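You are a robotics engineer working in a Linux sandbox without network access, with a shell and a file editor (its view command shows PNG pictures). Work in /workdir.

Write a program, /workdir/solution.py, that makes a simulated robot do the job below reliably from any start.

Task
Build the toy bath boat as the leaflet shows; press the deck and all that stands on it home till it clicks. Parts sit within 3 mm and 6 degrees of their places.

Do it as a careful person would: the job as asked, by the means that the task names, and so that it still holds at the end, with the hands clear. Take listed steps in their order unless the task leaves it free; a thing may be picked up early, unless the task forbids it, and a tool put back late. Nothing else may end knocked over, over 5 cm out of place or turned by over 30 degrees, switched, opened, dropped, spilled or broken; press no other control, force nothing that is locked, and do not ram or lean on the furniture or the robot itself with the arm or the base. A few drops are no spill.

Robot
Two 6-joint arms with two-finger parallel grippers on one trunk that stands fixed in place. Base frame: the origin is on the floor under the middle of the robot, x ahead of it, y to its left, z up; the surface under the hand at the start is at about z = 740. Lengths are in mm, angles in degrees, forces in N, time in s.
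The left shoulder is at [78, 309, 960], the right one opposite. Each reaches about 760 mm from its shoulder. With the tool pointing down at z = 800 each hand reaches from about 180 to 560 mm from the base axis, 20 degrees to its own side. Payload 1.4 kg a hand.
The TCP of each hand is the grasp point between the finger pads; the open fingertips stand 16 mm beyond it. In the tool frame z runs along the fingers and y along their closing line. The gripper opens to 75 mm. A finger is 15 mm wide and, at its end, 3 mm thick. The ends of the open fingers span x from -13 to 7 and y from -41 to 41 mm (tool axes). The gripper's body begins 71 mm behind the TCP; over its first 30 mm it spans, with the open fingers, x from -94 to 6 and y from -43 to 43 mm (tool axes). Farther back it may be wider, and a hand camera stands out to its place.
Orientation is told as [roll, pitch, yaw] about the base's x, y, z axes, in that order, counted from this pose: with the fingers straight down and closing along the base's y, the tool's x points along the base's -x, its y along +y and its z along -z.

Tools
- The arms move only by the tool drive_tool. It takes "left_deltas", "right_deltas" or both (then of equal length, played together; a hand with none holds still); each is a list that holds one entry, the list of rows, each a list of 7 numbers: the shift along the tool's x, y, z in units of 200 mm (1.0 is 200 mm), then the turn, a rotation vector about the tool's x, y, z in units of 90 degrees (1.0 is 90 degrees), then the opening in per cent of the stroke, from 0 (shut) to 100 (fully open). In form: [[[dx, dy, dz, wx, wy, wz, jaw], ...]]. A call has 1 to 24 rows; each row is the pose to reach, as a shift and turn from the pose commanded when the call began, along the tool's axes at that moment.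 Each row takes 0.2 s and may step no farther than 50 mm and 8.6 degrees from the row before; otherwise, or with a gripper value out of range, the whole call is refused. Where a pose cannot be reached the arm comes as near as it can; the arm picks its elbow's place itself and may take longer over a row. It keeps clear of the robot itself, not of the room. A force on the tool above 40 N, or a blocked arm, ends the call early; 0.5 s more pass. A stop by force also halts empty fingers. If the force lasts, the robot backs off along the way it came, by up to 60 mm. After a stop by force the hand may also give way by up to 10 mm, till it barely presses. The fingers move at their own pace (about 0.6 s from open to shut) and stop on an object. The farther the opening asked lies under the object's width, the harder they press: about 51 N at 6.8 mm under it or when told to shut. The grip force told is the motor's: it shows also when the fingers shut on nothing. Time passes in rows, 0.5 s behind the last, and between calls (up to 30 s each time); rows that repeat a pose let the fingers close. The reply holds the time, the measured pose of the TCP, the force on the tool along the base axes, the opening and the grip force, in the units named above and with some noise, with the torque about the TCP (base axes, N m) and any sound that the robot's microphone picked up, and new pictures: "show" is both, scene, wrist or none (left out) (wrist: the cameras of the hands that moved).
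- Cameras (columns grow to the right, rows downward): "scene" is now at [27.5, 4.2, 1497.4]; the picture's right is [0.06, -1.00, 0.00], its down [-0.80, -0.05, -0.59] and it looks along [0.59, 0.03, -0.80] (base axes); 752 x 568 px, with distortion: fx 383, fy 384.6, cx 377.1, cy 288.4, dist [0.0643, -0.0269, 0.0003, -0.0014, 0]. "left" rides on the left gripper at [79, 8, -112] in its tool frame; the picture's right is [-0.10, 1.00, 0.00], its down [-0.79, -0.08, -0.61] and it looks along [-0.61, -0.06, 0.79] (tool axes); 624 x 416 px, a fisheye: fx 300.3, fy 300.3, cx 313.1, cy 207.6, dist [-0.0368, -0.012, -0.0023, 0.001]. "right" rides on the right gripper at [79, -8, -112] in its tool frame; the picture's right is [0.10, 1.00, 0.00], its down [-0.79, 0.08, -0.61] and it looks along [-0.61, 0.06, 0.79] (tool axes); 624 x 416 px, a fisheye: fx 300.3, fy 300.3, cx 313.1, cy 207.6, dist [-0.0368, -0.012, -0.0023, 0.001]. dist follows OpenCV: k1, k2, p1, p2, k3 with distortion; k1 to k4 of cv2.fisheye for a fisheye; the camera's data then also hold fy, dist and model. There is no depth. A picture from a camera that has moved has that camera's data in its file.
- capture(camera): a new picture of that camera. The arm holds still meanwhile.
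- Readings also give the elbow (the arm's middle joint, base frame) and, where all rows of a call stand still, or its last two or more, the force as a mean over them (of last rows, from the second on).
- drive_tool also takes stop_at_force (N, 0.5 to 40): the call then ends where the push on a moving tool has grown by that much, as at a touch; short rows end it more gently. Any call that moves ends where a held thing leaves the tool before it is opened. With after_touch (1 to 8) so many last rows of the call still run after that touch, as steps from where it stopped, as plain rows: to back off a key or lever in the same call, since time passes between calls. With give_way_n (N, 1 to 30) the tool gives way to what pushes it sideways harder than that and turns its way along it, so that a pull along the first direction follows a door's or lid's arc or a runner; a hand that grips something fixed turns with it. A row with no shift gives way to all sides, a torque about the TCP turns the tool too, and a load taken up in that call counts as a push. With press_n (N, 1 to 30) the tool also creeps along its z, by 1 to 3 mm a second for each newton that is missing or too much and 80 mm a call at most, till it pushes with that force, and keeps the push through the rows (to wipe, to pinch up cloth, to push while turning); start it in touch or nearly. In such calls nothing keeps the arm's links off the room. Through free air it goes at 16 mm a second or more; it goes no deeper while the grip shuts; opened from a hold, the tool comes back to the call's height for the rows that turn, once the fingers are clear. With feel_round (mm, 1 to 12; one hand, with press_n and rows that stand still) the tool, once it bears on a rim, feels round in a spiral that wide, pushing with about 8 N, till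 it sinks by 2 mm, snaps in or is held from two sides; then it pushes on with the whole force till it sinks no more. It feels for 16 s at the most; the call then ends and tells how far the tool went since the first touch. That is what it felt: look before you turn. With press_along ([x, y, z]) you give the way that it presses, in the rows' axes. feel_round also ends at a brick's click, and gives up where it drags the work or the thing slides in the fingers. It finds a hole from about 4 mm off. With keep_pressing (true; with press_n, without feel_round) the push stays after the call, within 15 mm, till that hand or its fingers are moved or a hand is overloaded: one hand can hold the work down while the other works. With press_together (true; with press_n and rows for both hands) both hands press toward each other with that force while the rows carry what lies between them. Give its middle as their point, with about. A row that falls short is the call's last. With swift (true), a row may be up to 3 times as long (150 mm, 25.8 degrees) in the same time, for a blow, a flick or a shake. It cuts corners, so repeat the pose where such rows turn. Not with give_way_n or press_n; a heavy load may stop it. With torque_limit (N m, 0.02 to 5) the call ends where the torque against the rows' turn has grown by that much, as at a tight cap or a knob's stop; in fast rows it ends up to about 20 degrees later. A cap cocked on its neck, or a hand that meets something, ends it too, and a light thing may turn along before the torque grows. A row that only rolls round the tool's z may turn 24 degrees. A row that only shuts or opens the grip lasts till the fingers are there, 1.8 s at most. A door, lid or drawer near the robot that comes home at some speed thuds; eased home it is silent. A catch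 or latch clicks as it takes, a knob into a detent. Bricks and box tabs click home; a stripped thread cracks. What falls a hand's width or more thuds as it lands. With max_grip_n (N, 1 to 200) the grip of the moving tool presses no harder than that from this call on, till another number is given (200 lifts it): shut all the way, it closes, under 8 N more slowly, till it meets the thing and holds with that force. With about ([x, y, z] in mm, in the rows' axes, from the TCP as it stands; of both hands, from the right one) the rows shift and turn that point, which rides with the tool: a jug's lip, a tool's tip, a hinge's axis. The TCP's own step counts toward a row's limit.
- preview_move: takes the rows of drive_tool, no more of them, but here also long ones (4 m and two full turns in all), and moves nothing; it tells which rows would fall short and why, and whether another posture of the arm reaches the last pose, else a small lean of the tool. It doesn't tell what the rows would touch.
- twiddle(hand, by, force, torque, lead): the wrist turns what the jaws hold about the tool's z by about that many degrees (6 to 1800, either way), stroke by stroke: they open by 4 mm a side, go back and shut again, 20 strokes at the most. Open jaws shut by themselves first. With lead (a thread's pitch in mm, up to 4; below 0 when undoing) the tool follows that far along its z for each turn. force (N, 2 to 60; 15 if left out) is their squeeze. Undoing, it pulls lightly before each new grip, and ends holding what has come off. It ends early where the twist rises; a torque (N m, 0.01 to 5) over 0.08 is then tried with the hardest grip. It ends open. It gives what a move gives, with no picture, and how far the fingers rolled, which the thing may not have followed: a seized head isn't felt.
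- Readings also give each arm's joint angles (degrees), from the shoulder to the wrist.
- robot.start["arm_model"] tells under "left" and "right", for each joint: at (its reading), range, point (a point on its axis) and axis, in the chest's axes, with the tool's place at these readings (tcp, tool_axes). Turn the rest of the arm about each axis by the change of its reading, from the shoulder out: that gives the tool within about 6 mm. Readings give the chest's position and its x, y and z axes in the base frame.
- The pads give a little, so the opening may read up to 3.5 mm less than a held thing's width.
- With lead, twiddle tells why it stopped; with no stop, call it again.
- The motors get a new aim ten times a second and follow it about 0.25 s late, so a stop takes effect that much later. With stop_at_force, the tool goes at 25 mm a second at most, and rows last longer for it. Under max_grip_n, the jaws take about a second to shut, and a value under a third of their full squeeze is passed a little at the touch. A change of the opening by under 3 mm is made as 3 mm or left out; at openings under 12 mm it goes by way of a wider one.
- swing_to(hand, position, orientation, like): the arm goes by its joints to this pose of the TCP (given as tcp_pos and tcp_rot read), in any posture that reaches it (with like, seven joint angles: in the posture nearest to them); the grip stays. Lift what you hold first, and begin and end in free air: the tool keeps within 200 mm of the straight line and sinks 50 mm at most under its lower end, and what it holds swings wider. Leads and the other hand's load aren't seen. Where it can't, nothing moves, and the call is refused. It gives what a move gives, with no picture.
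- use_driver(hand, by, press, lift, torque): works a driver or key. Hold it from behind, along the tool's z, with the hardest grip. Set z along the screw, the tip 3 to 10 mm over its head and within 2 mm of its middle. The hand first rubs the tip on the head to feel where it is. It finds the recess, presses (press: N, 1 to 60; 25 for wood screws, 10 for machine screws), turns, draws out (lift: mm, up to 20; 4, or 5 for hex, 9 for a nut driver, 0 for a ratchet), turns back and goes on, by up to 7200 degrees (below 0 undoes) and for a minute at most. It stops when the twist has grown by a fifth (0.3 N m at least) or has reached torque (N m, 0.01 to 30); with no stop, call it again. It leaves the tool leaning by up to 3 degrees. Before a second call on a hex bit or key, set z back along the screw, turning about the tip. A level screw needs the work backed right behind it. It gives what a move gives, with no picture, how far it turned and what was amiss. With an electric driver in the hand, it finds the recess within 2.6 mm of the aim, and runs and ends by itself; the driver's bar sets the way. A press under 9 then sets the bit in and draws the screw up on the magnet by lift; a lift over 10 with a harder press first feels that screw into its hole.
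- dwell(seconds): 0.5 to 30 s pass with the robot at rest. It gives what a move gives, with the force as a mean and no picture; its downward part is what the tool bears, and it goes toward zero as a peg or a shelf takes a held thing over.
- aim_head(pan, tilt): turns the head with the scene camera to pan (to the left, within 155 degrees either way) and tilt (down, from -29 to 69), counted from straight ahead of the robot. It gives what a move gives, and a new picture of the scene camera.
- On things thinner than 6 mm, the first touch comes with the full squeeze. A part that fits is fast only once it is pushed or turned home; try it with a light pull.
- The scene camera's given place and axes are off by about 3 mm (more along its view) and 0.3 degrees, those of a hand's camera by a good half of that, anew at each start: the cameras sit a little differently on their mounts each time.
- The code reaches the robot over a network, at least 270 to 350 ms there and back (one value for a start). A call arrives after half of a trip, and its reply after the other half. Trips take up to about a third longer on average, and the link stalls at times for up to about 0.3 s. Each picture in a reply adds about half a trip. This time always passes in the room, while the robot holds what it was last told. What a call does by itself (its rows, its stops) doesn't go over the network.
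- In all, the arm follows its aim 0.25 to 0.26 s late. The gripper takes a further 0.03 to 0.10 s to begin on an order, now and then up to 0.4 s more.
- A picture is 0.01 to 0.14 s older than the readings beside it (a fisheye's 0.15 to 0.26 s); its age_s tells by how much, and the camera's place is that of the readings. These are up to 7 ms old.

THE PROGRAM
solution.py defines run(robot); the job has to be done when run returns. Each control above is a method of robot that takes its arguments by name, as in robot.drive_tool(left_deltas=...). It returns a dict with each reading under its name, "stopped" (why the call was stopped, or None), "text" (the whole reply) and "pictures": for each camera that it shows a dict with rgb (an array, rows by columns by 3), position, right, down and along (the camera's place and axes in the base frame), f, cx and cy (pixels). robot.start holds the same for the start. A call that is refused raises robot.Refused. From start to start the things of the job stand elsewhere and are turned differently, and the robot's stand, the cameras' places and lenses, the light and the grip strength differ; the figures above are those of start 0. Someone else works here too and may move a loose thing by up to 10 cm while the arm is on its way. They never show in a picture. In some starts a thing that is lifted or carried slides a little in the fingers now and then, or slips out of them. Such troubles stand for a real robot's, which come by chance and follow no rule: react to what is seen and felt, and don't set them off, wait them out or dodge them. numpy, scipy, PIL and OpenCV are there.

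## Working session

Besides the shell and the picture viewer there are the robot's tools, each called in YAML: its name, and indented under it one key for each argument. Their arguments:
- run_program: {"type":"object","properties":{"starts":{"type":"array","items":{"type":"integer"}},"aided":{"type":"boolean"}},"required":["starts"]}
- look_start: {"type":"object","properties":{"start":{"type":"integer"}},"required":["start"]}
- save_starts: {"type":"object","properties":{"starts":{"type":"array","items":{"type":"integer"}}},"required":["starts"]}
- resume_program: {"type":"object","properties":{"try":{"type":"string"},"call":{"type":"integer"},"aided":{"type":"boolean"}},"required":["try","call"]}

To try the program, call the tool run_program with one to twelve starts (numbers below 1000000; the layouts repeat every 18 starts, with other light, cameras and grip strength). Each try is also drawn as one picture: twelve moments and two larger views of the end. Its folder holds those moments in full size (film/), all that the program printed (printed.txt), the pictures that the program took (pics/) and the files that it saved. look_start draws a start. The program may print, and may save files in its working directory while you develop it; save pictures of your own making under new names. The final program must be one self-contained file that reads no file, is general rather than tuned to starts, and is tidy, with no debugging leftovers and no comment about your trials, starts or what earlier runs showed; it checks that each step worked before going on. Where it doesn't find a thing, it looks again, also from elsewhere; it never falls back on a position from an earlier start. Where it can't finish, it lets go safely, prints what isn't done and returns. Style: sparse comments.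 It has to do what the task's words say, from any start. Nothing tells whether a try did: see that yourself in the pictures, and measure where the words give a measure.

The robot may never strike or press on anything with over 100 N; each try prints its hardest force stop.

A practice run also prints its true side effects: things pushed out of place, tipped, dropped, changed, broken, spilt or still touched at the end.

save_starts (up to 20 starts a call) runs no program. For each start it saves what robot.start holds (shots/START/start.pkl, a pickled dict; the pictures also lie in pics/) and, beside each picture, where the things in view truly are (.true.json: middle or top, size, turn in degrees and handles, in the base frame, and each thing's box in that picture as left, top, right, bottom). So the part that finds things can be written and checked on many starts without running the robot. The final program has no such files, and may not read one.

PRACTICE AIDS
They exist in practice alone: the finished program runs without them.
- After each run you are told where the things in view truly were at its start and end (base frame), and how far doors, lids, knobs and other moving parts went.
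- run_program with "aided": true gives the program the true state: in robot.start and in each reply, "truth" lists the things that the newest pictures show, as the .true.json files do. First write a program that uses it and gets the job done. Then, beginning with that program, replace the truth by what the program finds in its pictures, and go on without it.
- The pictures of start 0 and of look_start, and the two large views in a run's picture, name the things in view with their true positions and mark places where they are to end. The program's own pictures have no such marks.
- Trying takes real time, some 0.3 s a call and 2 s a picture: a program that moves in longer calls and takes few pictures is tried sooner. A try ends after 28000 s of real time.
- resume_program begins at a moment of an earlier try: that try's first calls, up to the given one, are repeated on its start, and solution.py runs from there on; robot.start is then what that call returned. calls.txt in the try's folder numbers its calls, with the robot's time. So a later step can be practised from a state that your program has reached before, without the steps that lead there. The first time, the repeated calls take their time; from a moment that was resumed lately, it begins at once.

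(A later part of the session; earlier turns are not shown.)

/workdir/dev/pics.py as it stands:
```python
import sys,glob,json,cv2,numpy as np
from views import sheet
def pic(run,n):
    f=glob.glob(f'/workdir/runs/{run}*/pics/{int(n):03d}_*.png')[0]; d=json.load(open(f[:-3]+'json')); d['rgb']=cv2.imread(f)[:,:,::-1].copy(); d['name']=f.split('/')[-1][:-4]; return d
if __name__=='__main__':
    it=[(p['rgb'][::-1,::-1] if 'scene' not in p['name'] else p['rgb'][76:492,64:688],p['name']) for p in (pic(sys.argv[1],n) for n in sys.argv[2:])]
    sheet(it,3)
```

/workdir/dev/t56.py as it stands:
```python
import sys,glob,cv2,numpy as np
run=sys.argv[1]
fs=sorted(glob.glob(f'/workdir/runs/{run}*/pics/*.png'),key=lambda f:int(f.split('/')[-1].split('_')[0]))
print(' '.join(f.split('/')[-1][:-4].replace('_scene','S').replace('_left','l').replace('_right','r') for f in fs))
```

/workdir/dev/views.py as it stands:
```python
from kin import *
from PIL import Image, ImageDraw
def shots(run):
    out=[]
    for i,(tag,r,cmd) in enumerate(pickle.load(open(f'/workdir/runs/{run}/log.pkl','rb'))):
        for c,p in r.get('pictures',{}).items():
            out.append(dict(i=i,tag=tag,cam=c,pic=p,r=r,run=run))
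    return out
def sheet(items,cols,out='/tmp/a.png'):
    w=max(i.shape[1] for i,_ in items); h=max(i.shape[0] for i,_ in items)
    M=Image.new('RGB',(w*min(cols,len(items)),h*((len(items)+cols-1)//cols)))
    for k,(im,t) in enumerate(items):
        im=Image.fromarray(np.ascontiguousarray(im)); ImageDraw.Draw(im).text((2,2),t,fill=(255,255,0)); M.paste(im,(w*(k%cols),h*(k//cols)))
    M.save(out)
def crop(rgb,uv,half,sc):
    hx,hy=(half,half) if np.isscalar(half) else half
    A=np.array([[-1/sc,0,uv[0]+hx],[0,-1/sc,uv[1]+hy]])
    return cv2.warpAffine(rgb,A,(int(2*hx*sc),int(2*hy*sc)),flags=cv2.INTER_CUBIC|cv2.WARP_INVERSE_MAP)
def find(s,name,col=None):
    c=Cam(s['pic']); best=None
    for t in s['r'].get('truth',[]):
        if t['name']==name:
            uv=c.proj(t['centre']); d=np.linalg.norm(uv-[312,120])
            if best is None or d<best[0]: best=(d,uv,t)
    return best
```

run_program:
  starts: [400,401,402,403,404,405,406,407,408,409,410,411]

```text
start 400: the program ran to its end; ended at 2159 s after 1242 calls; force stops 0; side effects: none; picture: runs/048_start400/film.png
truly, at the start (base frame, mm): red boat hull middle [549.0, 84.0, 760.0], turned -91.0 degrees; steel ballast block middle [415.0, 5.0, 749.0], turned 28.0 degrees; green paddle axle middle [426.0, 514.0, 765.0], turned -62.0 degrees; orange life ring middle [341.0, 194.0, 744.0], turned -147.0 degrees; orange life ring middle [372.0, 330.0, 744.0], turned -131.0 degrees; beige boat deck middle [722.0, 280.0, 757.0], turned -21.0 degrees; black bollard middle [454.0, 147.0, 748.0], turned -129.0 degrees; black bollard middle [673.0, 161.0, 748.0], turned -158.0 degrees; white cabin middle [307.0, -13.0, 758.0], turned 28.0 degrees; blue wheelhouse middle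 [688.0, 21.0, 753.0], turned 3.0 degrees; red roof middle [390.0, -135.0, 749.0], turned 121.0 degrees; green beacon middle [593.0, -222.0, 749.0], turned 105.0 degrees; white mast middle [577.0, -86.0, 795.0], turned -53.0 degrees; blue pennant middle [675.0, -179.0, 744.0], turned 25.0 degrees; yellow smokestack middle [568.0, -282.0, 749.0], turned -56.0 degrees; yellow smokestack middle [381.0, -308.0, 749.0], turned -165.0 degrees
truly, at the end (base frame, mm): red boat hull middle [321.0, -1.0, 760.0], turned -179.0 degrees; green paddle axle middle [336.0, -1.0, 769.0], turned -180.0 degrees; orange life ring middle [401.0, -1.0, 800.0], turned -19.0 degrees; beige boat deck middle [321.0, -1.0, 790.0], turned -179.0 degrees; black bollard middle [280.0, -18.0, 794.0], turned -16.0 degrees; black bollard middle [280.0, 14.0, 794.0], turned -11.0 degrees; white cabin middle [339.0, -1.0, 804.0], turned -180.0 degrees; blue wheelhouse middle [315.0, -1.0, 830.0], turned -180.0 degrees; red roof middle [315.0, -1.0, 850.0], turned -180.0 degrees; green beacon middle [315.0, -1.0, 860.0], turned -17.0 degrees; white mast middle [250.0, -2.0, 831.0], turned -83.0 degrees; blue pennant middle [264.0, -2.0, 877.0], turned -179.0 degrees; yellow smokestack middle [343.0, -1.0, 834.0], turned 165.0 degrees; yellow smokestack middle [367.0, -1.0, 834.0], turned 25.0 degrees
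Setback: the cabin is not where it seemed
Setback: something is in the way under the hull
The boat is built.

start 401: the program ran to its end; ended at 1881 s after 1195 calls; force stops 0; side effects: none; picture: runs/048_start401/film.png
truly, at the start (base frame, mm): red boat hull middle [675.0, -60.0, 760.0], turned -48.0 degrees; steel ballast block middle [509.0, -48.0, 749.0], turned -10.0 degrees; green paddle axle middle [378.0, 288.0, 765.0], turned 15.0 degrees; orange life ring middle [525.0, 152.0, 744.0], turned -10.0 degrees; orange life ring middle [554.0, 225.0, 744.0], turned 102.0 degrees; beige boat deck middle [412.0, -9.0, 757.0], turned -93.0 degrees; black bollard middle [468.0, 159.0, 748.0], turned -146.0 degrees; black bollard middle [563.0, 67.0, 748.0], turned 133.0 degrees; white cabin middle [426.0, -235.0, 758.0], turned -151.0 degrees; blue wheelhouse middle [445.0, -397.0, 753.0], turned -69.0 degrees; red roof middle [496.0, -110.0, 749.0], turned -68.0 degrees; green beacon middle [534.0, -253.0, 749.0], turned 53.0 degrees; white mast middle [688.0, -269.0, 795.0], turned -101.0 degrees; blue pennant middle [528.0, -434.0, 744.0], turned -10.0 degrees; yellow smokestack middle [613.0, -195.0, 749.0], turned -40.0 degrees; yellow smokestack middle [523.0, -338.0, 749.0], turned 86.0 degrees
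truly, at the end (base frame, mm): red boat hull middle [328.0, 1.0, 760.0], turned -179.0 degrees; green paddle axle middle [343.0, 0.0, 769.0], turned 1.0 degrees; orange life ring middle [408.0, 1.0, 791.0], turned 150.0 degrees; orange life ring middle [408.0, 2.0, 800.0], turned -103.0 degrees; beige boat deck middle [328.0, 1.0, 790.0], turned -179.0 degrees; black bollard middle [287.0, -16.0, 794.0], turned -32.0 degrees; black bollard middle [286.0, 16.0, 794.0], turned -35.0 degrees; white cabin middle [346.0, 1.0, 804.0], turned -180.0 degrees; blue wheelhouse middle [322.0, 1.0, 830.0], turned -180.0 degrees; red roof middle [322.0, 1.0, 850.0], turned 0.0 degrees; green beacon middle [322.0, 1.0, 860.0], turned 147.0 degrees; white mast middle [257.0, 0.0, 831.0], turned -75.0 degrees; blue pennant middle [270.0, 0.0, 877.0], turned -179.0 degrees; yellow smokestack middle [374.0, 1.0, 834.0], turned 106.0 degrees; yellow smokestack middle [350.0, 1.0, 834.0], turned -174.0 degrees
Setback: the bollard is not where it seemed
The boat is built.

start 402: the program ran to its end; ended at 1905 s after 1263 calls; force stops 0; side effects: none; picture: runs/048_start402/film.png
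truly, at the start (base frame, mm): red boat hull middle [314.0, -145.0, 760.0], turned 87.0 degrees; steel ballast block middle [563.0, 158.0, 749.0], turned -163.0 degrees; green paddle axle middle [609.0, 321.0, 765.0], turned 77.0 degrees; orange life ring middle [458.0, 78.0, 744.0], turned -24.0 degrees; orange life ring middle [657.0, -8.0, 744.0], turned -71.0 degrees; beige boat deck middle [564.0, -57.0, 757.0], turned -104.0 degrees; black bollard middle [323.0, 321.0, 748.0], turned 122.0 degrees; black bollard middle [430.0, -29.0, 748.0], turned 21.0 degrees; white cabin middle [301.0, -375.0, 758.0], turned -93.0 degrees; blue wheelhouse middle [658.0, -133.0, 753.0], turned 73.0 degrees; red roof middle [381.0, -41.0, 749.0], turned 4.0 degrees; green beacon middle [275.0, -292.0, 749.0], turned 157.0 degrees; white mast middle [621.0, -234.0, 795.0], turned -81.0 degrees; blue pennant middle [499.0, -334.0, 744.0], turned 160.0 degrees; yellow smokestack middle [393.0, -271.0, 749.0], turned 45.0 degrees; yellow smokestack middle [628.0, -400.0, 749.0], turned 21.0 degrees
truly, at the end (base frame, mm): red boat hull middle [336.0, 6.0, 760.0], turned -179.0 degrees; green paddle axle middle [350.0, 6.0, 769.0], turned -179.0 degrees; orange life ring middle [415.0, 7.0, 800.0], turned 6.0 degrees; beige boat deck middle [336.0, 6.0, 790.0], turned -179.0 degrees; black bollard middle [294.0, 21.0, 794.0], turned 116.0 degrees; black bollard middle [294.0, -11.0, 794.0], turned -150.0 degrees; white cabin middle [353.0, 6.0, 804.0], turned -179.0 degrees; blue wheelhouse middle [329.0, 5.0, 830.0], turned -179.0 degrees; red roof middle [329.0, 5.0, 850.0], turned 1.0 degrees; green beacon middle [329.0, 5.0, 860.0], turned 122.0 degrees; white mast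 middle [264.0, 5.0, 831.0], turned -75.0 degrees; blue pennant middle [278.0, 5.0, 877.0], turned -179.0 degrees; yellow smokestack middle [381.0, 6.0, 834.0], turned -172.0 degrees; yellow smokestack middle [357.0, 6.0, 834.0], turned 141.0 degrees
The boat is built.

start 403: the program ran to its end; ended at 1784 s after 1106 calls; force stops 0; side effects: none; picture: runs/048_start403/film.png
truly, at the start (base frame, mm): red boat hull middle [520.0, -193.0, 760.0], turned -1.0 degrees; steel ballast block middle [296.0, 35.0, 749.0], turned -89.0 degrees; green paddle axle middle [289.0, 329.0, 765.0], turned -7.0 degrees; orange life ring middle [598.0, 59.0, 744.0], turned -140.0 degrees; orange life ring middle [400.0, -24.0, 744.0], turned -145.0 degrees; beige boat deck middle [566.0, -51.0, 757.0], turned -161.0 degrees; black bollard middle [402.0, 85.0, 748.0], turned 17.0 degrees; black bollard middle [534.0, 76.0, 748.0], turned 84.0 degrees; white cabin middle [331.0, -243.0, 758.0], turned -32.0 degrees; blue wheelhouse middle [330.0, -43.0, 753.0], turned 87.0 degrees; red roof middle [316.0, -408.0, 749.0], turned -117.0 degrees; green beacon middle [440.0, -528.0, 749.0], turned -44.0 degrees; white mast middle [594.0, -312.0, 795.0], turned -93.0 degrees; blue pennant middle [526.0, -370.0, 744.0], turned 173.0 degrees; yellow smokestack middle [350.0, -484.0, 749.0], turned -55.0 degrees; yellow smokestack middle [437.0, -279.0, 749.0], turned 99.0 degrees
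truly, at the end (base frame, mm): red boat hull middle [326.0, -6.0, 760.0], turned 178.0 degrees; green paddle axle middle [341.0, -6.0, 769.0], turned 178.0 degrees; orange life ring middle [406.0, -10.0, 800.0], turned -7.0 degrees; beige boat deck middle [326.0, -6.0, 790.0], turned 178.0 degrees; black bollard middle [284.0, -21.0, 794.0], turned 131.0 degrees; black bollard middle [285.0, 11.0, 794.0], turned 3.0 degrees; white cabin middle [344.0, -7.0, 804.0], turned 178.0 degrees; blue wheelhouse middle [320.0, -6.0, 830.0], turned 178.0 degrees; red roof middle [320.0, -6.0, 850.0], turned 178.0 degrees; green beacon middle [320.0, -6.0, 860.0], turned 81.0 degrees; white mast middle [255.0, -4.0, 831.0], turned 147.0 degrees; blue pennant middle [269.0, -4.0, 877.0], turned 178.0 degrees; yellow smokestack middle [348.0, -7.0, 834.0], turned 173.0 degrees; yellow smokestack middle [372.0, -8.0, 834.0], turned -179.0 degrees
The boat is built.

start 404: the program ran to its end; ended at 1898 s after 1101 calls; force stops 0; side effects: none; picture: runs/048_start404/film.png
truly, at the start (base frame, mm): red boat hull middle [500.0, 33.0, 760.0], turned -84.0 degrees; steel ballast block middle [410.0, 165.0, 749.0], turned 172.0 degrees; green paddle axle middle [658.0, 335.0, 765.0], turned 50.0 degrees; orange life ring middle [435.0, 266.0, 744.0], turned -90.0 degrees; orange life ring middle [360.0, 347.0, 744.0], turned -139.0 degrees; beige boat deck middle [597.0, 132.0, 757.0], turned -91.0 degrees; black bollard middle [560.0, 398.0, 748.0], turned -120.0 degrees; black bollard middle [477.0, 324.0, 748.0], turned -108.0 degrees; white cabin middle [376.0, 13.0, 758.0], turned 159.0 degrees; blue wheelhouse middle [444.0, -163.0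, 753.0], turned 89.0 degrees; red roof middle [419.0, -93.0, 749.0], turned -16.0 degrees; green beacon middle [660.0, 55.0, 749.0], turned -35.0 degrees; white mast middle [657.0, -84.0, 795.0], turned -123.0 degrees; blue pennant middle [288.0, -213.0, 744.0], turned 6.0 degrees; yellow smokestack middle [471.0, -263.0, 749.0], turned 126.0 degrees; yellow smokestack middle [493.0, -349.0, 749.0], turned 148.0 degrees
truly, at the end (base frame, mm): red boat hull middle [336.0, 0.0, 760.0], turned -180.0 degrees; green paddle axle middle [351.0, 0.0, 769.0], turned 0.0 degrees; orange life ring middle [416.0, 0.0, 800.0], turned -56.0 degrees; beige boat deck middle [336.0, 0.0, 790.0], turned -180.0 degrees; black bollard middle [295.0, 16.0, 794.0], turned 119.0 degrees; black bollard middle [295.0, -16.0, 794.0], turned -22.0 degrees; white cabin middle [354.0, 0.0, 804.0], turned -180.0 degrees; blue wheelhouse middle [330.0, 0.0, 830.0], turned 0.0 degrees; red roof middle [330.0, 0.0, 850.0], turned 0.0 degrees; green beacon middle [330.0, 0.0, 860.0], turned 122.0 degrees; white mast middle [265.0, -1.0, 831.0], turned 2.0 degrees; blue pennant middle [279.0, 0.0, 877.0], turned -179.0 degrees; yellow smokestack middle [382.0, 0.0, 834.0], turned -174.0 degrees; yellow smokestack middle [358.0, 0.0, 834.0], turned -174.0 degrees
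Setback: the cabin is not where it was
The boat is built.

start 405: the program ran to its end; ended at 1918 s after 1163 calls; force stops 0; side effects: none; picture: runs/048_start405/film.png
truly, at the start (base frame, mm): red boat hull middle [622.0, 48.0, 760.0], turned 83.0 degrees; steel ballast block middle [542.0, 261.0, 749.0], turned -41.0 degrees; green paddle axle middle [438.0, 240.0, 765.0], turned -123.0 degrees; orange life ring middle [483.0, 378.0, 744.0], turned -89.0 degrees; orange life ring middle [242.0, 147.0, 744.0], turned 144.0 degrees; beige boat deck middle [508.0, 30.0, 757.0], turned -81.0 degrees; black bollard middle [351.0, 145.0, 748.0], turned -78.0 degrees; black bollard middle [255.0, 292.0, 748.0], turned -147.0 degrees; white cabin middle [257.0, -1.0, 758.0], turned 157.0 degrees; blue wheelhouse middle [378.0, 42.0, 753.0], turned 47.0 degrees; red roof middle [237.0, -107.0, 749.0], turned -107.0 degrees; green beacon middle [731.0, -286.0, 749.0], turned 74.0 degrees; white mast middle [506.0, -168.0, 795.0], turned -73.0 degrees; blue pennant middle [418.0, -303.0, 744.0], turned 58.0 degrees; yellow smokestack middle [348.0, -65.0, 749.0], turned 160.0 degrees; yellow smokestack middle [406.0, -11.0, 749.0], turned 11.0 degrees
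truly, at the end (base frame, mm): red boat hull middle [332.0, 6.0, 760.0], turned -179.0 degrees; green paddle axle middle [346.0, 5.0, 769.0], turned -179.0 degrees; orange life ring middle [411.0, 7.0, 800.0], turned 38.0 degrees; beige boat deck middle [332.0, 6.0, 790.0], turned -179.0 degrees; black bollard middle [290.0, -11.0, 794.0], turned 36.0 degrees; black bollard middle [290.0, 21.0, 794.0], turned -86.0 degrees; white cabin middle [349.0, 6.0, 804.0], turned -179.0 degrees; blue wheelhouse middle [325.0, 5.0, 830.0], turned -180.0 degrees; red roof middle [325.0, 5.0, 850.0], turned -179.0 degrees; green beacon middle [325.0, 5.0, 860.0], turned -129.0 degrees; white mast middle [260.0, 5.0, 831.0], turned -178.0 degrees; blue pennant middle [274.0, 5.0, 877.0], turned -179.0 degrees; yellow smokestack middle [377.0, 6.0, 834.0], turned 179.0 degrees; yellow smokestack middle [353.0, 6.0, 834.0], turned 174.0 degrees
The boat is built.

start 406: the program ran to its end; ended at 1743 s after 1087 calls; force stops 0; side effects: none; picture: runs/048_start406/film.png
truly, at the start (base frame, mm): red boat hull middle [299.0, -169.0, 760.0], turned 133.0 degrees; steel ballast block middle [289.0, 103.0, 749.0], turned 87.0 degrees; green paddle axle middle [627.0, 194.0, 765.0], turned 102.0 degrees; orange life ring middle [448.0, 169.0, 744.0], turned 176.0 degrees; orange life ring middle [481.0, 75.0, 744.0], turned 150.0 degrees; beige boat deck middle [560.0, -74.0, 757.0], turned -31.0 degrees; black bollard middle [564.0, 65.0, 748.0], turned 135.0 degrees; black bollard middle [328.0, 174.0, 748.0], turned -80.0 degrees; white cabin middle [264.0, -480.0, 758.0], turned 162.0 degrees; blue wheelhouse middle [514.0, -219.0, 753.0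], turned -176.0 degrees; red roof middle [334.0, -405.0, 749.0], turned 124.0 degrees; green beacon middle [368.0, -293.0, 749.0], turned -82.0 degrees; white mast middle [417.0, -367.0, 795.0], turned -58.0 degrees; blue pennant middle [555.0, -298.0, 744.0], turned -7.0 degrees; yellow smokestack middle [494.0, -280.0, 749.0], turned -94.0 degrees; yellow smokestack middle [443.0, -239.0, 749.0], turned 54.0 degrees
truly, at the end (base frame, mm): red boat hull middle [329.0, 2.0, 760.0], turned -180.0 degrees; green paddle axle middle [344.0, 2.0, 769.0], turned 0.0 degrees; orange life ring middle [408.0, 3.0, 800.0], turned -26.0 degrees; orange life ring middle [408.0, 2.0, 791.0], turned 132.0 degrees; beige boat deck middle [329.0, 2.0, 790.0], turned -180.0 degrees; black bollard middle [287.0, 18.0, 794.0], turned -84.0 degrees; black bollard middle [288.0, -14.0, 794.0], turned -9.0 degrees; white cabin middle [347.0, 2.0, 804.0], turned -180.0 degrees; blue wheelhouse middle [323.0, 2.0, 830.0], turned -179.0 degrees; red roof middle [323.0, 2.0, 850.0], turned -179.0 degrees; green beacon middle [323.0, 2.0, 860.0], turned -73.0 degrees; white mast middle [258.0, 1.0, 831.0], turned 8.0 degrees; blue pennant middle [271.0, 2.0, 877.0], turned -179.0 degrees; yellow smokestack middle [351.0, 2.0, 834.0], turned -174.0 degrees; yellow smokestack middle [375.0, 2.0, 834.0], turned 17.0 degrees; peg board middle [437.0, -401.0, 750.0], turned -58.0 degrees
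The boat is built.

start 407: the program ran to its end; ended at 1795 s after 1100 calls; force stops 0; side effects: none; picture: runs/048_start407/film.png
truly, at the start (base frame, mm): red boat hull middle [463.0, 33.0, 760.0], turned -93.0 degrees; steel ballast block middle [360.0, 85.0, 749.0], turned 120.0 degrees; green paddle axle middle [673.0, 21.0, 765.0], turned -130.0 degrees; orange life ring middle [334.0, 306.0, 744.0], turned 9.0 degrees; orange life ring middle [557.0, 299.0, 744.0], turned 119.0 degrees; beige boat deck middle [554.0, 82.0, 757.0], turned -86.0 degrees; black bollard middle [411.0, 237.0, 748.0], turned -168.0 degrees; black bollard middle [310.0, 93.0, 748.0], turned 116.0 degrees; white cabin middle [309.0, -63.0, 758.0], turned -46.0 degrees; blue wheelhouse middle [465.0, 216.0, 753.0], turned 149.0 degrees; red roof middle [410.0, -138.0, 749.0], turned 161.0 degrees; green beacon middle [367.0, -316.0, 749.0], turned -77.0 degrees; white mast middle [604.0, -132.0, 795.0], turned -70.0 degrees; blue pennant middle [509.0, -227.0, 744.0], turned 30.0 degrees; yellow smokestack middle [335.0, -266.0, 749.0], turned 109.0 degrees; yellow smokestack middle [466.0, -148.0, 749.0], turned 112.0 degrees
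truly, at the end (base frame, mm): red boat hull middle [330.0, 3.0, 760.0], turned -179.0 degrees; green paddle axle middle [345.0, 3.0, 769.0], turned -179.0 degrees; orange life ring middle [409.0, 5.0, 800.0], turned -98.0 degrees; beige boat deck middle [330.0, 3.0, 790.0], turned -179.0 degrees; black bollard middle [288.0, 18.0, 794.0], turned -72.0 degrees; black bollard middle [289.0, -14.0, 794.0], turned -113.0 degrees; white cabin middle [348.0, 3.0, 804.0], turned -179.0 degrees; blue wheelhouse middle [324.0, 3.0, 830.0], turned -179.0 degrees; red roof middle [324.0, 3.0, 850.0], turned -179.0 degrees; green beacon middle [324.0, 3.0, 860.0], turned -22.0 degrees; white mast middle [259.0, 1.0, 831.0], turned -72.0 degrees; blue pennant middle [273.0, 2.0, 877.0], turned -178.0 degrees; yellow smokestack middle [352.0, 4.0, 834.0], turned -169.0 degrees; yellow smokestack middle [376.0, 4.0, 834.0], turned 145.0 degrees
The boat is built.

start 408: the program ran to its end; ended at 2093 s after 1297 calls; force stops 0; side effects: none; picture: runs/048_start408/film.png
truly, at the start (base frame, mm): red boat hull middle [406.0, 270.0, 760.0], turned 40.0 degrees; steel ballast block middle [478.0, 575.0, 749.0], turned -33.0 degrees; green paddle axle middle [632.0, 677.0, 765.0], turned 149.0 degrees; orange life ring middle [613.0, 423.0, 744.0], turned 101.0 degrees; orange life ring middle [623.0, 486.0, 744.0], turned 107.0 degrees; beige boat deck middle [603.0, 274.0, 757.0], turned 85.0 degrees; black bollard middle [415.0, 463.0, 748.0], turned 17.0 degrees; black bollard middle [487.0, 409.0, 748.0], turned 124.0 degrees; white cabin middle [708.0, 213.0, 758.0], turned -95.0 degrees; blue wheelhouse middle [535.0, -159.0, 753.0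], turned 33.0 degrees; red roof middle [505.0, 19.0, 749.0], turned -14.0 degrees; green beacon middle [524.0, 85.0, 749.0], turned 100.0 degrees; white mast middle [678.0, 56.0, 795.0], turned -99.0 degrees; blue pennant middle [476.0, -157.0, 744.0], turned 117.0 degrees; yellow smokestack middle [564.0, 121.0, 749.0], turned -4.0 degrees; yellow smokestack middle [328.0, 106.0, 749.0], turned -144.0 degrees
truly, at the end (base frame, mm): red boat hull middle [330.0, -9.0, 760.0], turned 178.0 degrees; green paddle axle middle [345.0, -9.0, 769.0], turned -2.0 degrees; orange life ring middle [409.0, -11.0, 800.0], turned -93.0 degrees; beige boat deck middle [330.0, -9.0, 790.0], turned 178.0 degrees; black bollard middle [289.0, 9.0, 794.0], turned 84.0 degrees; black bollard middle [288.0, -23.0, 794.0], turned -167.0 degrees; white cabin middle [348.0, -9.0, 804.0], turned 178.0 degrees; blue wheelhouse middle [324.0, -8.0, 830.0], turned 178.0 degrees; red roof middle [324.0, -8.0, 850.0], turned -3.0 degrees; green beacon middle [324.0, -8.0, 860.0], turned -137.0 degrees; white mast middle [259.0, -6.0, 831.0], turned -48.0 degrees; blue pennant middle [273.0, -7.0, 877.0], turned 178.0 degrees; yellow smokestack middle [352.0, -9.0, 834.0], turned 15.0 degrees; yellow smokestack middle [376.0, -10.0, 834.0], turned -165.0 degrees
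Setback: the bollard is not where it was
The boat is built.

start 409: the program ran to its end; ended at 1832 s after 1123 calls; force stops 0; side effects: none; picture: runs/048_start409/film.png
truly, at the start (base frame, mm): red boat hull middle [425.0, -68.0, 760.0], turned -90.0 degrees; steel ballast block middle [416.0, 95.0, 749.0], turned 146.0 degrees; green paddle axle middle [505.0, 184.0, 765.0], turned -85.0 degrees; orange life ring middle [392.0, 255.0, 744.0], turned 131.0 degrees; orange life ring middle [293.0, -77.0, 744.0], turned 90.0 degrees; beige boat deck middle [500.0, -53.0, 757.0], turned -90.0 degrees; black bollard middle [341.0, 402.0, 748.0], turned -159.0 degrees; black bollard middle [318.0, 58.0, 748.0], turned 10.0 degrees; white cabin middle [278.0, -171.0, 758.0], turned -98.0 degrees; blue wheelhouse middle [383.0, -210.0, 753.0], turned 12.0 degrees; red roof middle [590.0, -452.0, 749.0], turned -86.0 degrees; green beacon middle [215.0, -129.0, 749.0], turned 130.0 degrees; white mast middle [498.0, -296.0, 795.0], turned -77.0 degrees; blue pennant middle [616.0, -80.0, 744.0], turned -51.0 degrees; yellow smokestack middle [586.0, 67.0, 749.0], turned -49.0 degrees; yellow smokestack middle [399.0, -317.0, 749.0], turned -147.0 degrees
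truly, at the end (base frame, mm): red boat hull middle [328.0, 7.0, 760.0], turned -179.0 degrees; green paddle axle middle [342.0, 5.0, 769.0], turned -179.0 degrees; orange life ring middle [407.0, 8.0, 800.0], turned -39.0 degrees; beige boat deck middle [328.0, 7.0, 790.0], turned -179.0 degrees; black bollard middle [286.0, 22.0, 794.0], turned -117.0 degrees; black bollard middle [286.0, -10.0, 794.0], turned 61.0 degrees; white cabin middle [345.0, 7.0, 804.0], turned -179.0 degrees; blue wheelhouse middle [321.0, 7.0, 830.0], turned -180.0 degrees; red roof middle [321.0, 7.0, 850.0], turned 1.0 degrees; green beacon middle [321.0, 7.0, 860.0], turned 78.0 degrees; white mast middle [256.0, 6.0, 831.0], turned 17.0 degrees; blue pennant middle [270.0, 6.0, 877.0], turned -179.0 degrees; yellow smokestack middle [373.0, 7.0, 834.0], turned 172.0 degrees; yellow smokestack middle [349.0, 7.0, 834.0], turned 121.0 degrees; peg board middle [506.0, -335.0, 750.0], turned -77.0 degrees
The boat is built.

start 410: the program ran to its end; ended at 1869 s after 1212 calls; force stops 0; side effects: none; picture: runs/048_start410/film.png
truly, at the start (base frame, mm): red boat hull middle [360.0, 239.0, 760.0], turned -157.0 degrees; steel ballast block middle [630.0, 216.0, 749.0], turned 119.0 degrees; green paddle axle middle [601.0, 491.0, 765.0], turned 132.0 degrees; orange life ring middle [482.0, 450.0, 744.0], turned 22.0 degrees; orange life ring middle [404.0, 394.0, 744.0], turned 32.0 degrees; beige boat deck middle [529.0, 194.0, 757.0], turned 97.0 degrees; black bollard middle [632.0, 357.0, 748.0], turned 163.0 degrees; black bollard middle [586.0, 414.0, 748.0], turned -137.0 degrees; white cabin middle [356.0, -97.0, 758.0], turned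 123.0 degrees; blue wheelhouse middle [501.0, -253.0, 753.0], turned -155.0 degrees; red roof middle [447.0, -165.0, 749.0], turned -62.0 degrees; green beacon middle [401.0, 22.0, 749.0], turned 136.0 degrees; white mast middle [528.0, -51.0, 795.0], turned -91.0 degrees; blue pennant middle [625.0, 31.0, 744.0], turned 134.0 degrees; yellow smokestack middle [657.0, -182.0, 749.0], turned -93.0 degrees; yellow smokestack middle [303.0, -175.0, 749.0], turned -173.0 degrees
truly, at the end (base frame, mm): red boat hull middle [328.0, -9.0, 760.0], turned 180.0 degrees; green paddle axle middle [343.0, -10.0, 769.0], turned 0.0 degrees; orange life ring middle [408.0, -10.0, 800.0], turned -51.0 degrees; beige boat deck middle [328.0, -9.0, 790.0], turned 180.0 degrees; black bollard middle [286.0, -25.0, 794.0], turned -54.0 degrees; black bollard middle [286.0, 7.0, 794.0], turned -38.0 degrees; white cabin middle [345.0, -9.0, 804.0], turned 179.0 degrees; blue wheelhouse middle [321.0, -9.0, 830.0], turned 179.0 degrees; red roof middle [321.0, -9.0, 850.0], turned 0.0 degrees; green beacon middle [321.0, -9.0, 860.0], turned -39.0 degrees; white mast middle [256.0, -9.0, 831.0], turned 128.0 degrees; blue pennant middle [270.0, -9.0, 877.0], turned 178.0 degrees; yellow smokestack middle [349.0, -9.0, 834.0], turned 105.0 degrees; yellow smokestack middle [373.0, -10.0, 834.0], turned 123.0 degrees
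Setback: the jaws missed the stack
The boat is built.

start 411: the program ran to its end; ended at 2204 s after 1314 calls; force stops 0; side effects: none; picture: runs/048_start411/film.png
truly, at the start (base frame, mm): red boat hull middle [469.0, 124.0, 760.0], turned 93.0 degrees; steel ballast block middle [716.0, 209.0, 749.0], turned 105.0 degrees; green paddle axle middle [680.0, 477.0, 765.0], turned 81.0 degrees; orange life ring middle [571.0, 238.0, 744.0], turned 25.0 degrees; orange life ring middle [284.0, 322.0, 744.0], turned -19.0 degrees; beige boat deck middle [612.0, 17.0, 757.0], turned 98.0 degrees; black bollard middle [547.0, 368.0, 748.0], turned 135.0 degrees; black bollard middle [542.0, 287.0, 748.0], turned -159.0 degrees; white cabin middle [526.0, -333.0, 758.0], turned -129.0 degrees; blue wheelhouse middle [697.0, -19.0, 753.0], turned 40.0 degrees; red roof middle [767.0, -115.0, 749.0], turned 68.0 degrees; green beacon middle [404.0, -25.0, 749.0], turned 35.0 degrees; white mast middle [593.0, -160.0, 795.0], turned -93.0 degrees; blue pennant middle [332.0, -236.0, 744.0], turned -65.0 degrees; yellow smokestack middle [671.0, -256.0, 749.0], turned -78.0 degrees; yellow smokestack middle [347.0, 31.0, 749.0], turned -167.0 degrees
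truly, at the end (base frame, mm): red boat hull middle [328.0, 4.0, 760.0], turned -178.0 degrees; green paddle axle middle [342.0, 3.0, 769.0], turned 3.0 degrees; orange life ring middle [407.0, 7.0, 800.0], turned -21.0 degrees; beige boat deck middle [328.0, 4.0, 790.0], turned -178.0 degrees; black bollard middle [286.0, 18.0, 794.0], turned 26.0 degrees; black bollard middle [287.0, -14.0, 794.0], turned 104.0 degrees; white cabin middle [346.0, 4.0, 804.0], turned -178.0 degrees; blue wheelhouse middle [322.0, 4.0, 830.0], turned -178.0 degrees; red roof middle [322.0, 4.0, 850.0], turned -178.0 degrees; green beacon middle [322.0, 4.0, 860.0], turned 93.0 degrees; white mast middle [257.0, 1.0, 831.0], turned -72.0 degrees; blue pennant middle [270.0, 2.0, 877.0], turned -178.0 degrees; yellow smokestack middle [350.0, 4.0, 834.0], turned 152.0 degrees; yellow smokestack middle [373.0, 5.0, 834.0], turned 4.0 degrees
The boat is built.
```

```bash
cd /workdir; cd dev; python t56.py 048_start400 | cut -c1-700; ls ../runs/048_start400/film
```

```text
000S 000l 000r 001l 002r 003S 008S 009l 013l 014r 019r 022S 026l 030S 034l 037l 040l 048l 053l 070l 073l 080r 085S 089r 095l 099S 102r 105r 108r 116r 120r 132r 136r 142l 145l 151l 155l 164l 173l 175S 178r 184l 187S 189l 191l 194l 200l 204l 218l 220l 223S 226r 232l 237r 241r 249r 253r 256r 275r 279S 281l 283l 286l 292l 297l 301l 315l 337l 340S 342l 344l 347l 354l 360l 373l 375l 381r 384r 390r 394r 396r 401r 408r 430r 434S 436l 438l 442l 449l 454l 460l 478l 481S 483l 485l 489l 495l 498l 509l 512l 514l 518l 525l 529l 534l 552l 555S 557l 559l 562l 567l 572l 576l 597l 600S 602l 604l 607l 614l 619l 623l 646l 649S 651r 653r 656r 661r 666r 671r 691r 694S 696r 698r 700r 711r 714r 726r 728r 731r 733r 
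00_0s.png
01_67s.png
02_153s.png
03_359s.png
04_574s.png
05_753s.png
06_991s.png
07_1229s.png
08_1472s.png
09_1777s.png
10_1962s.png
11_2159s.png
```

View /workdir/runs/048_start400/film.png

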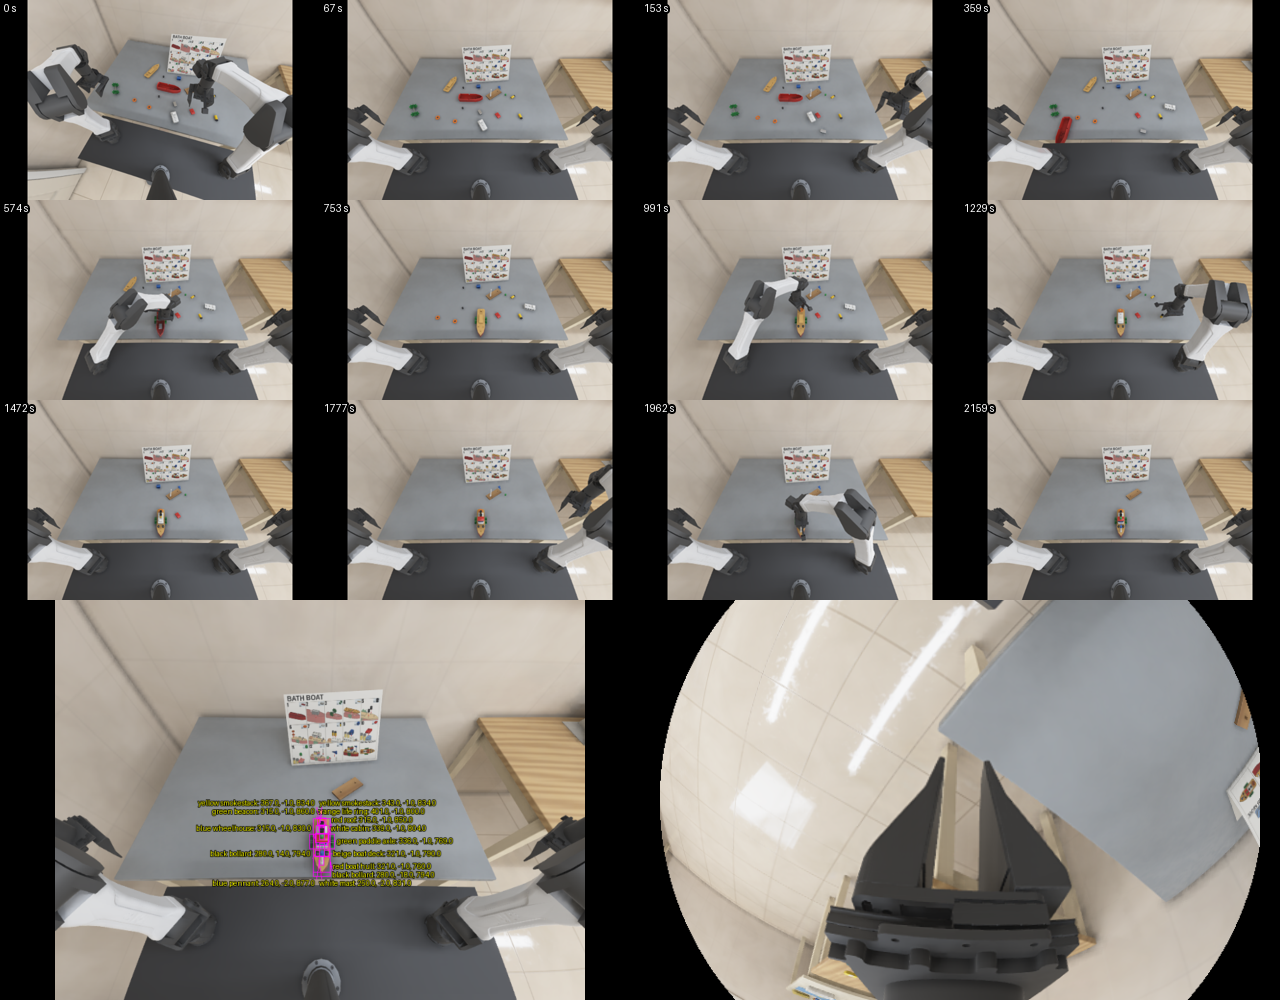

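```bash
cd /workdir/dev && python pics.py 048_start400 151 155 164 173 175 187 204 218 223; sed -n 1,140p ../src/h_plan.py
```

```text
# ---------------------------------------------------------------- planning

# A move of one part: the arm, its grasp, how far the jaws open at either end, where the part goes and what that costs.
Move = collections.namedtuple("Move", "arm grasp opening release goal cost", defaults=[0.0])
DETOUR = 1.5
SPOTS = np.array([(x, y) for x in range(270, 500, 40) for y in range(-400, 401, 40)], float)
# A part that is let go leaning this much still comes to stand.
ASLANT = [rot(axis, degrees) for axis in "xy" for degrees in (8, -8)]


def slant(T):
    """What tool poses cost for leaning, above all sideways."""
    return 2 * (1 + T[..., 2, 2]) + 12 * T[..., 2, 1] ** 2


def lowest(arm, T, width):
    """How high over the table the hand is at one or many poses; its body counts as lower than its fingertips."""
    points = arm.shape(width).extremes
    return (T[..., 2, :3] @ points.T + T[..., 2, 3:] - np.where(points[:, 2] < -20, 5.0, 0.0)).min(-1) - TABLE


def distance_from(spots, part):
    """How near a part comes to any of these spots on the table."""
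    return np.linalg.norm(spots[:, None] - apply(part.T, part.shape.probes[::5])[:, :2], axis=2).min()


def unlikeness(part, places, T):
    """How far many poses of a part are from one, a turn by 15 degrees counting as 55 mm."""
    return np.linalg.norm((places - T)[:, :3] @ np.r_[part.shape.middle, 1], axis=1) + 150 * np.linalg.norm((places - T)[:, :3, :3], axis=(1, 2))


def shunned(part, T):
    """What tool poses cost for being turned like one in which a hand has failed to take the part."""
    return sum(2.0 * (np.linalg.norm((T - failed)[..., :3, :3], axis=(-2, -1)) < 0.5) for failed in part.fumbled)


def cheaper(direct, roundabout):
    return roundabout if not direct or roundabout and roundabout.cost + DETOUR < direct.cost else direct


class Planner:
    def __init__(self, rig):
        self.rig, self.sides = rig, (NARROWEST, NARROWEST)

    def others(self, part):
        carried = self.rig.carried(part)
        return [other for other in self.rig.known if other not in carried]

    def opening(self, arm, part, place, g, extras=(12.0, 7.0)):
        """How far the jaws can be open round a part lying at place, on the way down and up; None if there is no room."""
        T, grazing = place @ g.T, g.pad in CORNERS
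        way = [shifted(T, UP * up) for up in (0, 10, 22, HOVER)]
        if not arm.reaches(T, way[2]) or clearance(arm.shape(g.hold.width + 2.5), T, part.shape, place, 1.0) < 0.1:
            return None
        for extra in (6.0,) if grazing else extras:
            width = min(g.hold.width + extra, OPEN)
            if (lowest(arm, T, width) > (-1.0 if grazing else 0.2)
                    and all(clearance(arm.shape(width), step, part.shape, place, 1.0) > 0.3 for step in way)
                    and all(self.rig.room(arm, step, 2.0, width, without=self.rig.carried(part)) > 0.9 for step in way)):
                return width
        return None

    def seatings(self, part, seat):
        """The ways in which a hand may hold a part in its place on the boat; those that leave room to let go, if any do."""
        ways = [(g.cost + arm.strain(seat @ g.T), arm, g) for arm in self.rig.arms for g in fitting_grasps(part.kind)]
        ways = [Move(arm, g, None, self.opening(arm, part, seat, g, (8.0, 5.0)), seat, cost) for cost, arm, g in ways if np.isfinite(cost)]
        return [way for way in ways if way.release] or ways

    def fitting(self, part, seat):
        """The move that takes an upright part straight to its place on the boat, or None."""
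        options = []
        for way in self.seatings(part, seat):
            for alike in likenesses(part.kind) if way.release else ():
                g = way.grasp._replace(T=alike @ way.grasp.T)
                cost = way.cost + way.arm.strain(part.T @ g.T) + shunned(part, part.T @ g.T)
                options.append(way._replace(grasp=g, goal=seat @ inv(alike), cost=cost))
        for move in sorted(options, key=lambda move: move.cost):
            opening = np.isfinite(move.cost) and self.opening(move.arm, part, part.T, move.grasp)
            if opening:
                return move._replace(opening=opening)
        return None

    def fitting_strain(self, part, places, seat):
        """For many upright places of a part, what its best grasp for the boat would cost there."""
        best = np.full(len(places), np.inf)
        for way in self.seatings(part, seat):
            for alike in likenesses(part.kind)[::1 if KINDS[part.kind].symmetry else 3]:
                best = np.minimum(best, way.cost + way.arm.strain(places @ (alike @ way.grasp.T), 12))
        return best

    def shared_grasps(self, arm, part, *places):
        """What each grasp costs for keeping clear of the table with the part lying in all these ways."""
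        _, Ts, costs = all_grasps(part.kind)
        for place in places:
            costs = costs + np.where(lowest(arm, place @ Ts, 14) < -1, np.inf, slant(place @ Ts))
        return costs

    def righting_strain(self, part, places):
        """For many places of a part lying one way, what the best grasp that could stand it up would cost there."""
        grasps, best = all_grasps(part.kind)[0], np.full(len(places), np.inf)
        for arm in self.rig.arms:
            costs = np.min([self.shared_grasps(arm, part, places[0], resting(part.shape, R, np.zeros(2))) + 3 * (R[2, 2] < 1)
                            for R in [np.eye(3)] + ASLANT], 0)
            usable = (k for k in np.argsort(costs)[:min(300, np.isfinite(costs).sum())]
                      if clearance(arm.shape(grasps[k].hold.width + 2.5), grasps[k].T, part.shape, np.eye(4), 1.0) > 0.1)
            for k in itertools.islice(usable, 12):
                best = np.minimum(best, costs[k] + arm.strain(places @ grasps[k].T))
        return best

    def places(self, part, R, keep_off):
        """Resting poses at the free spots of the table, turned every way about the vertical, and what they cost."""
        taken = np.concatenate([apply(other.T, other.shape.probes[::5])[:, :2] for other in self.others(part)] + [keep_off])
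        inland = np.minimum(self.sides[0] - SPOTS[:, 1], self.sides[1] + SPOTS[:, 1]) - 20
        room = np.minimum(np.linalg.norm(SPOTS[:, None] - taken, axis=2).min(1), inland) - part.shape.radius
        costs = np.maximum(0, 1 - room / 90) * 2 + np.linalg.norm(SPOTS - part.middle[:2], axis=1) / 400
        free = np.flatnonzero(room > min(25, np.sort(room)[-8]))
        free = free[np.argsort(costs[free])[:45]]
        turns = [resting(part.shape, rot("z", a) @ R, np.zeros(2)) for a in range(0, 360, 15)]
        places = np.array([shifted(T, np.r_[spot, 0]) for spot in SPOTS[free] for T in turns])
        tried = sum(unlikeness(part, places, T) < 70 for T in part.tried)
        return places, np.repeat(costs[free], len(turns)) + 3.0 * tried

    def put_down(self, arm, part, g, places, costs):
        """The cheapest of these resting poses for a part in a grasp: its cost, the jaws' opening there and the pose."""
        costs = costs + arm.strain(places @ g.T)
        for k in np.argsort(costs)[:6]:
            if np.isfinite(costs[k]) and all(clearance(part.shape, places[k], other.shape, other.T, 12) >= 12 for other in self.others(part)):
                release = self.opening(arm, part, places[k], g)
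                if release:
                    return costs[k], release, places[k]
        return np.inf, None, None

    def transfer(self, part, places, costs):
        """The cheapest move that takes a part to one of these resting poses, or None."""
        places, costs = places[np.isfinite(costs)], costs[np.isfinite(costs)]
        if not len(places):
            return None
        grasps, Ts, _ = all_grasps(part.kind)
```

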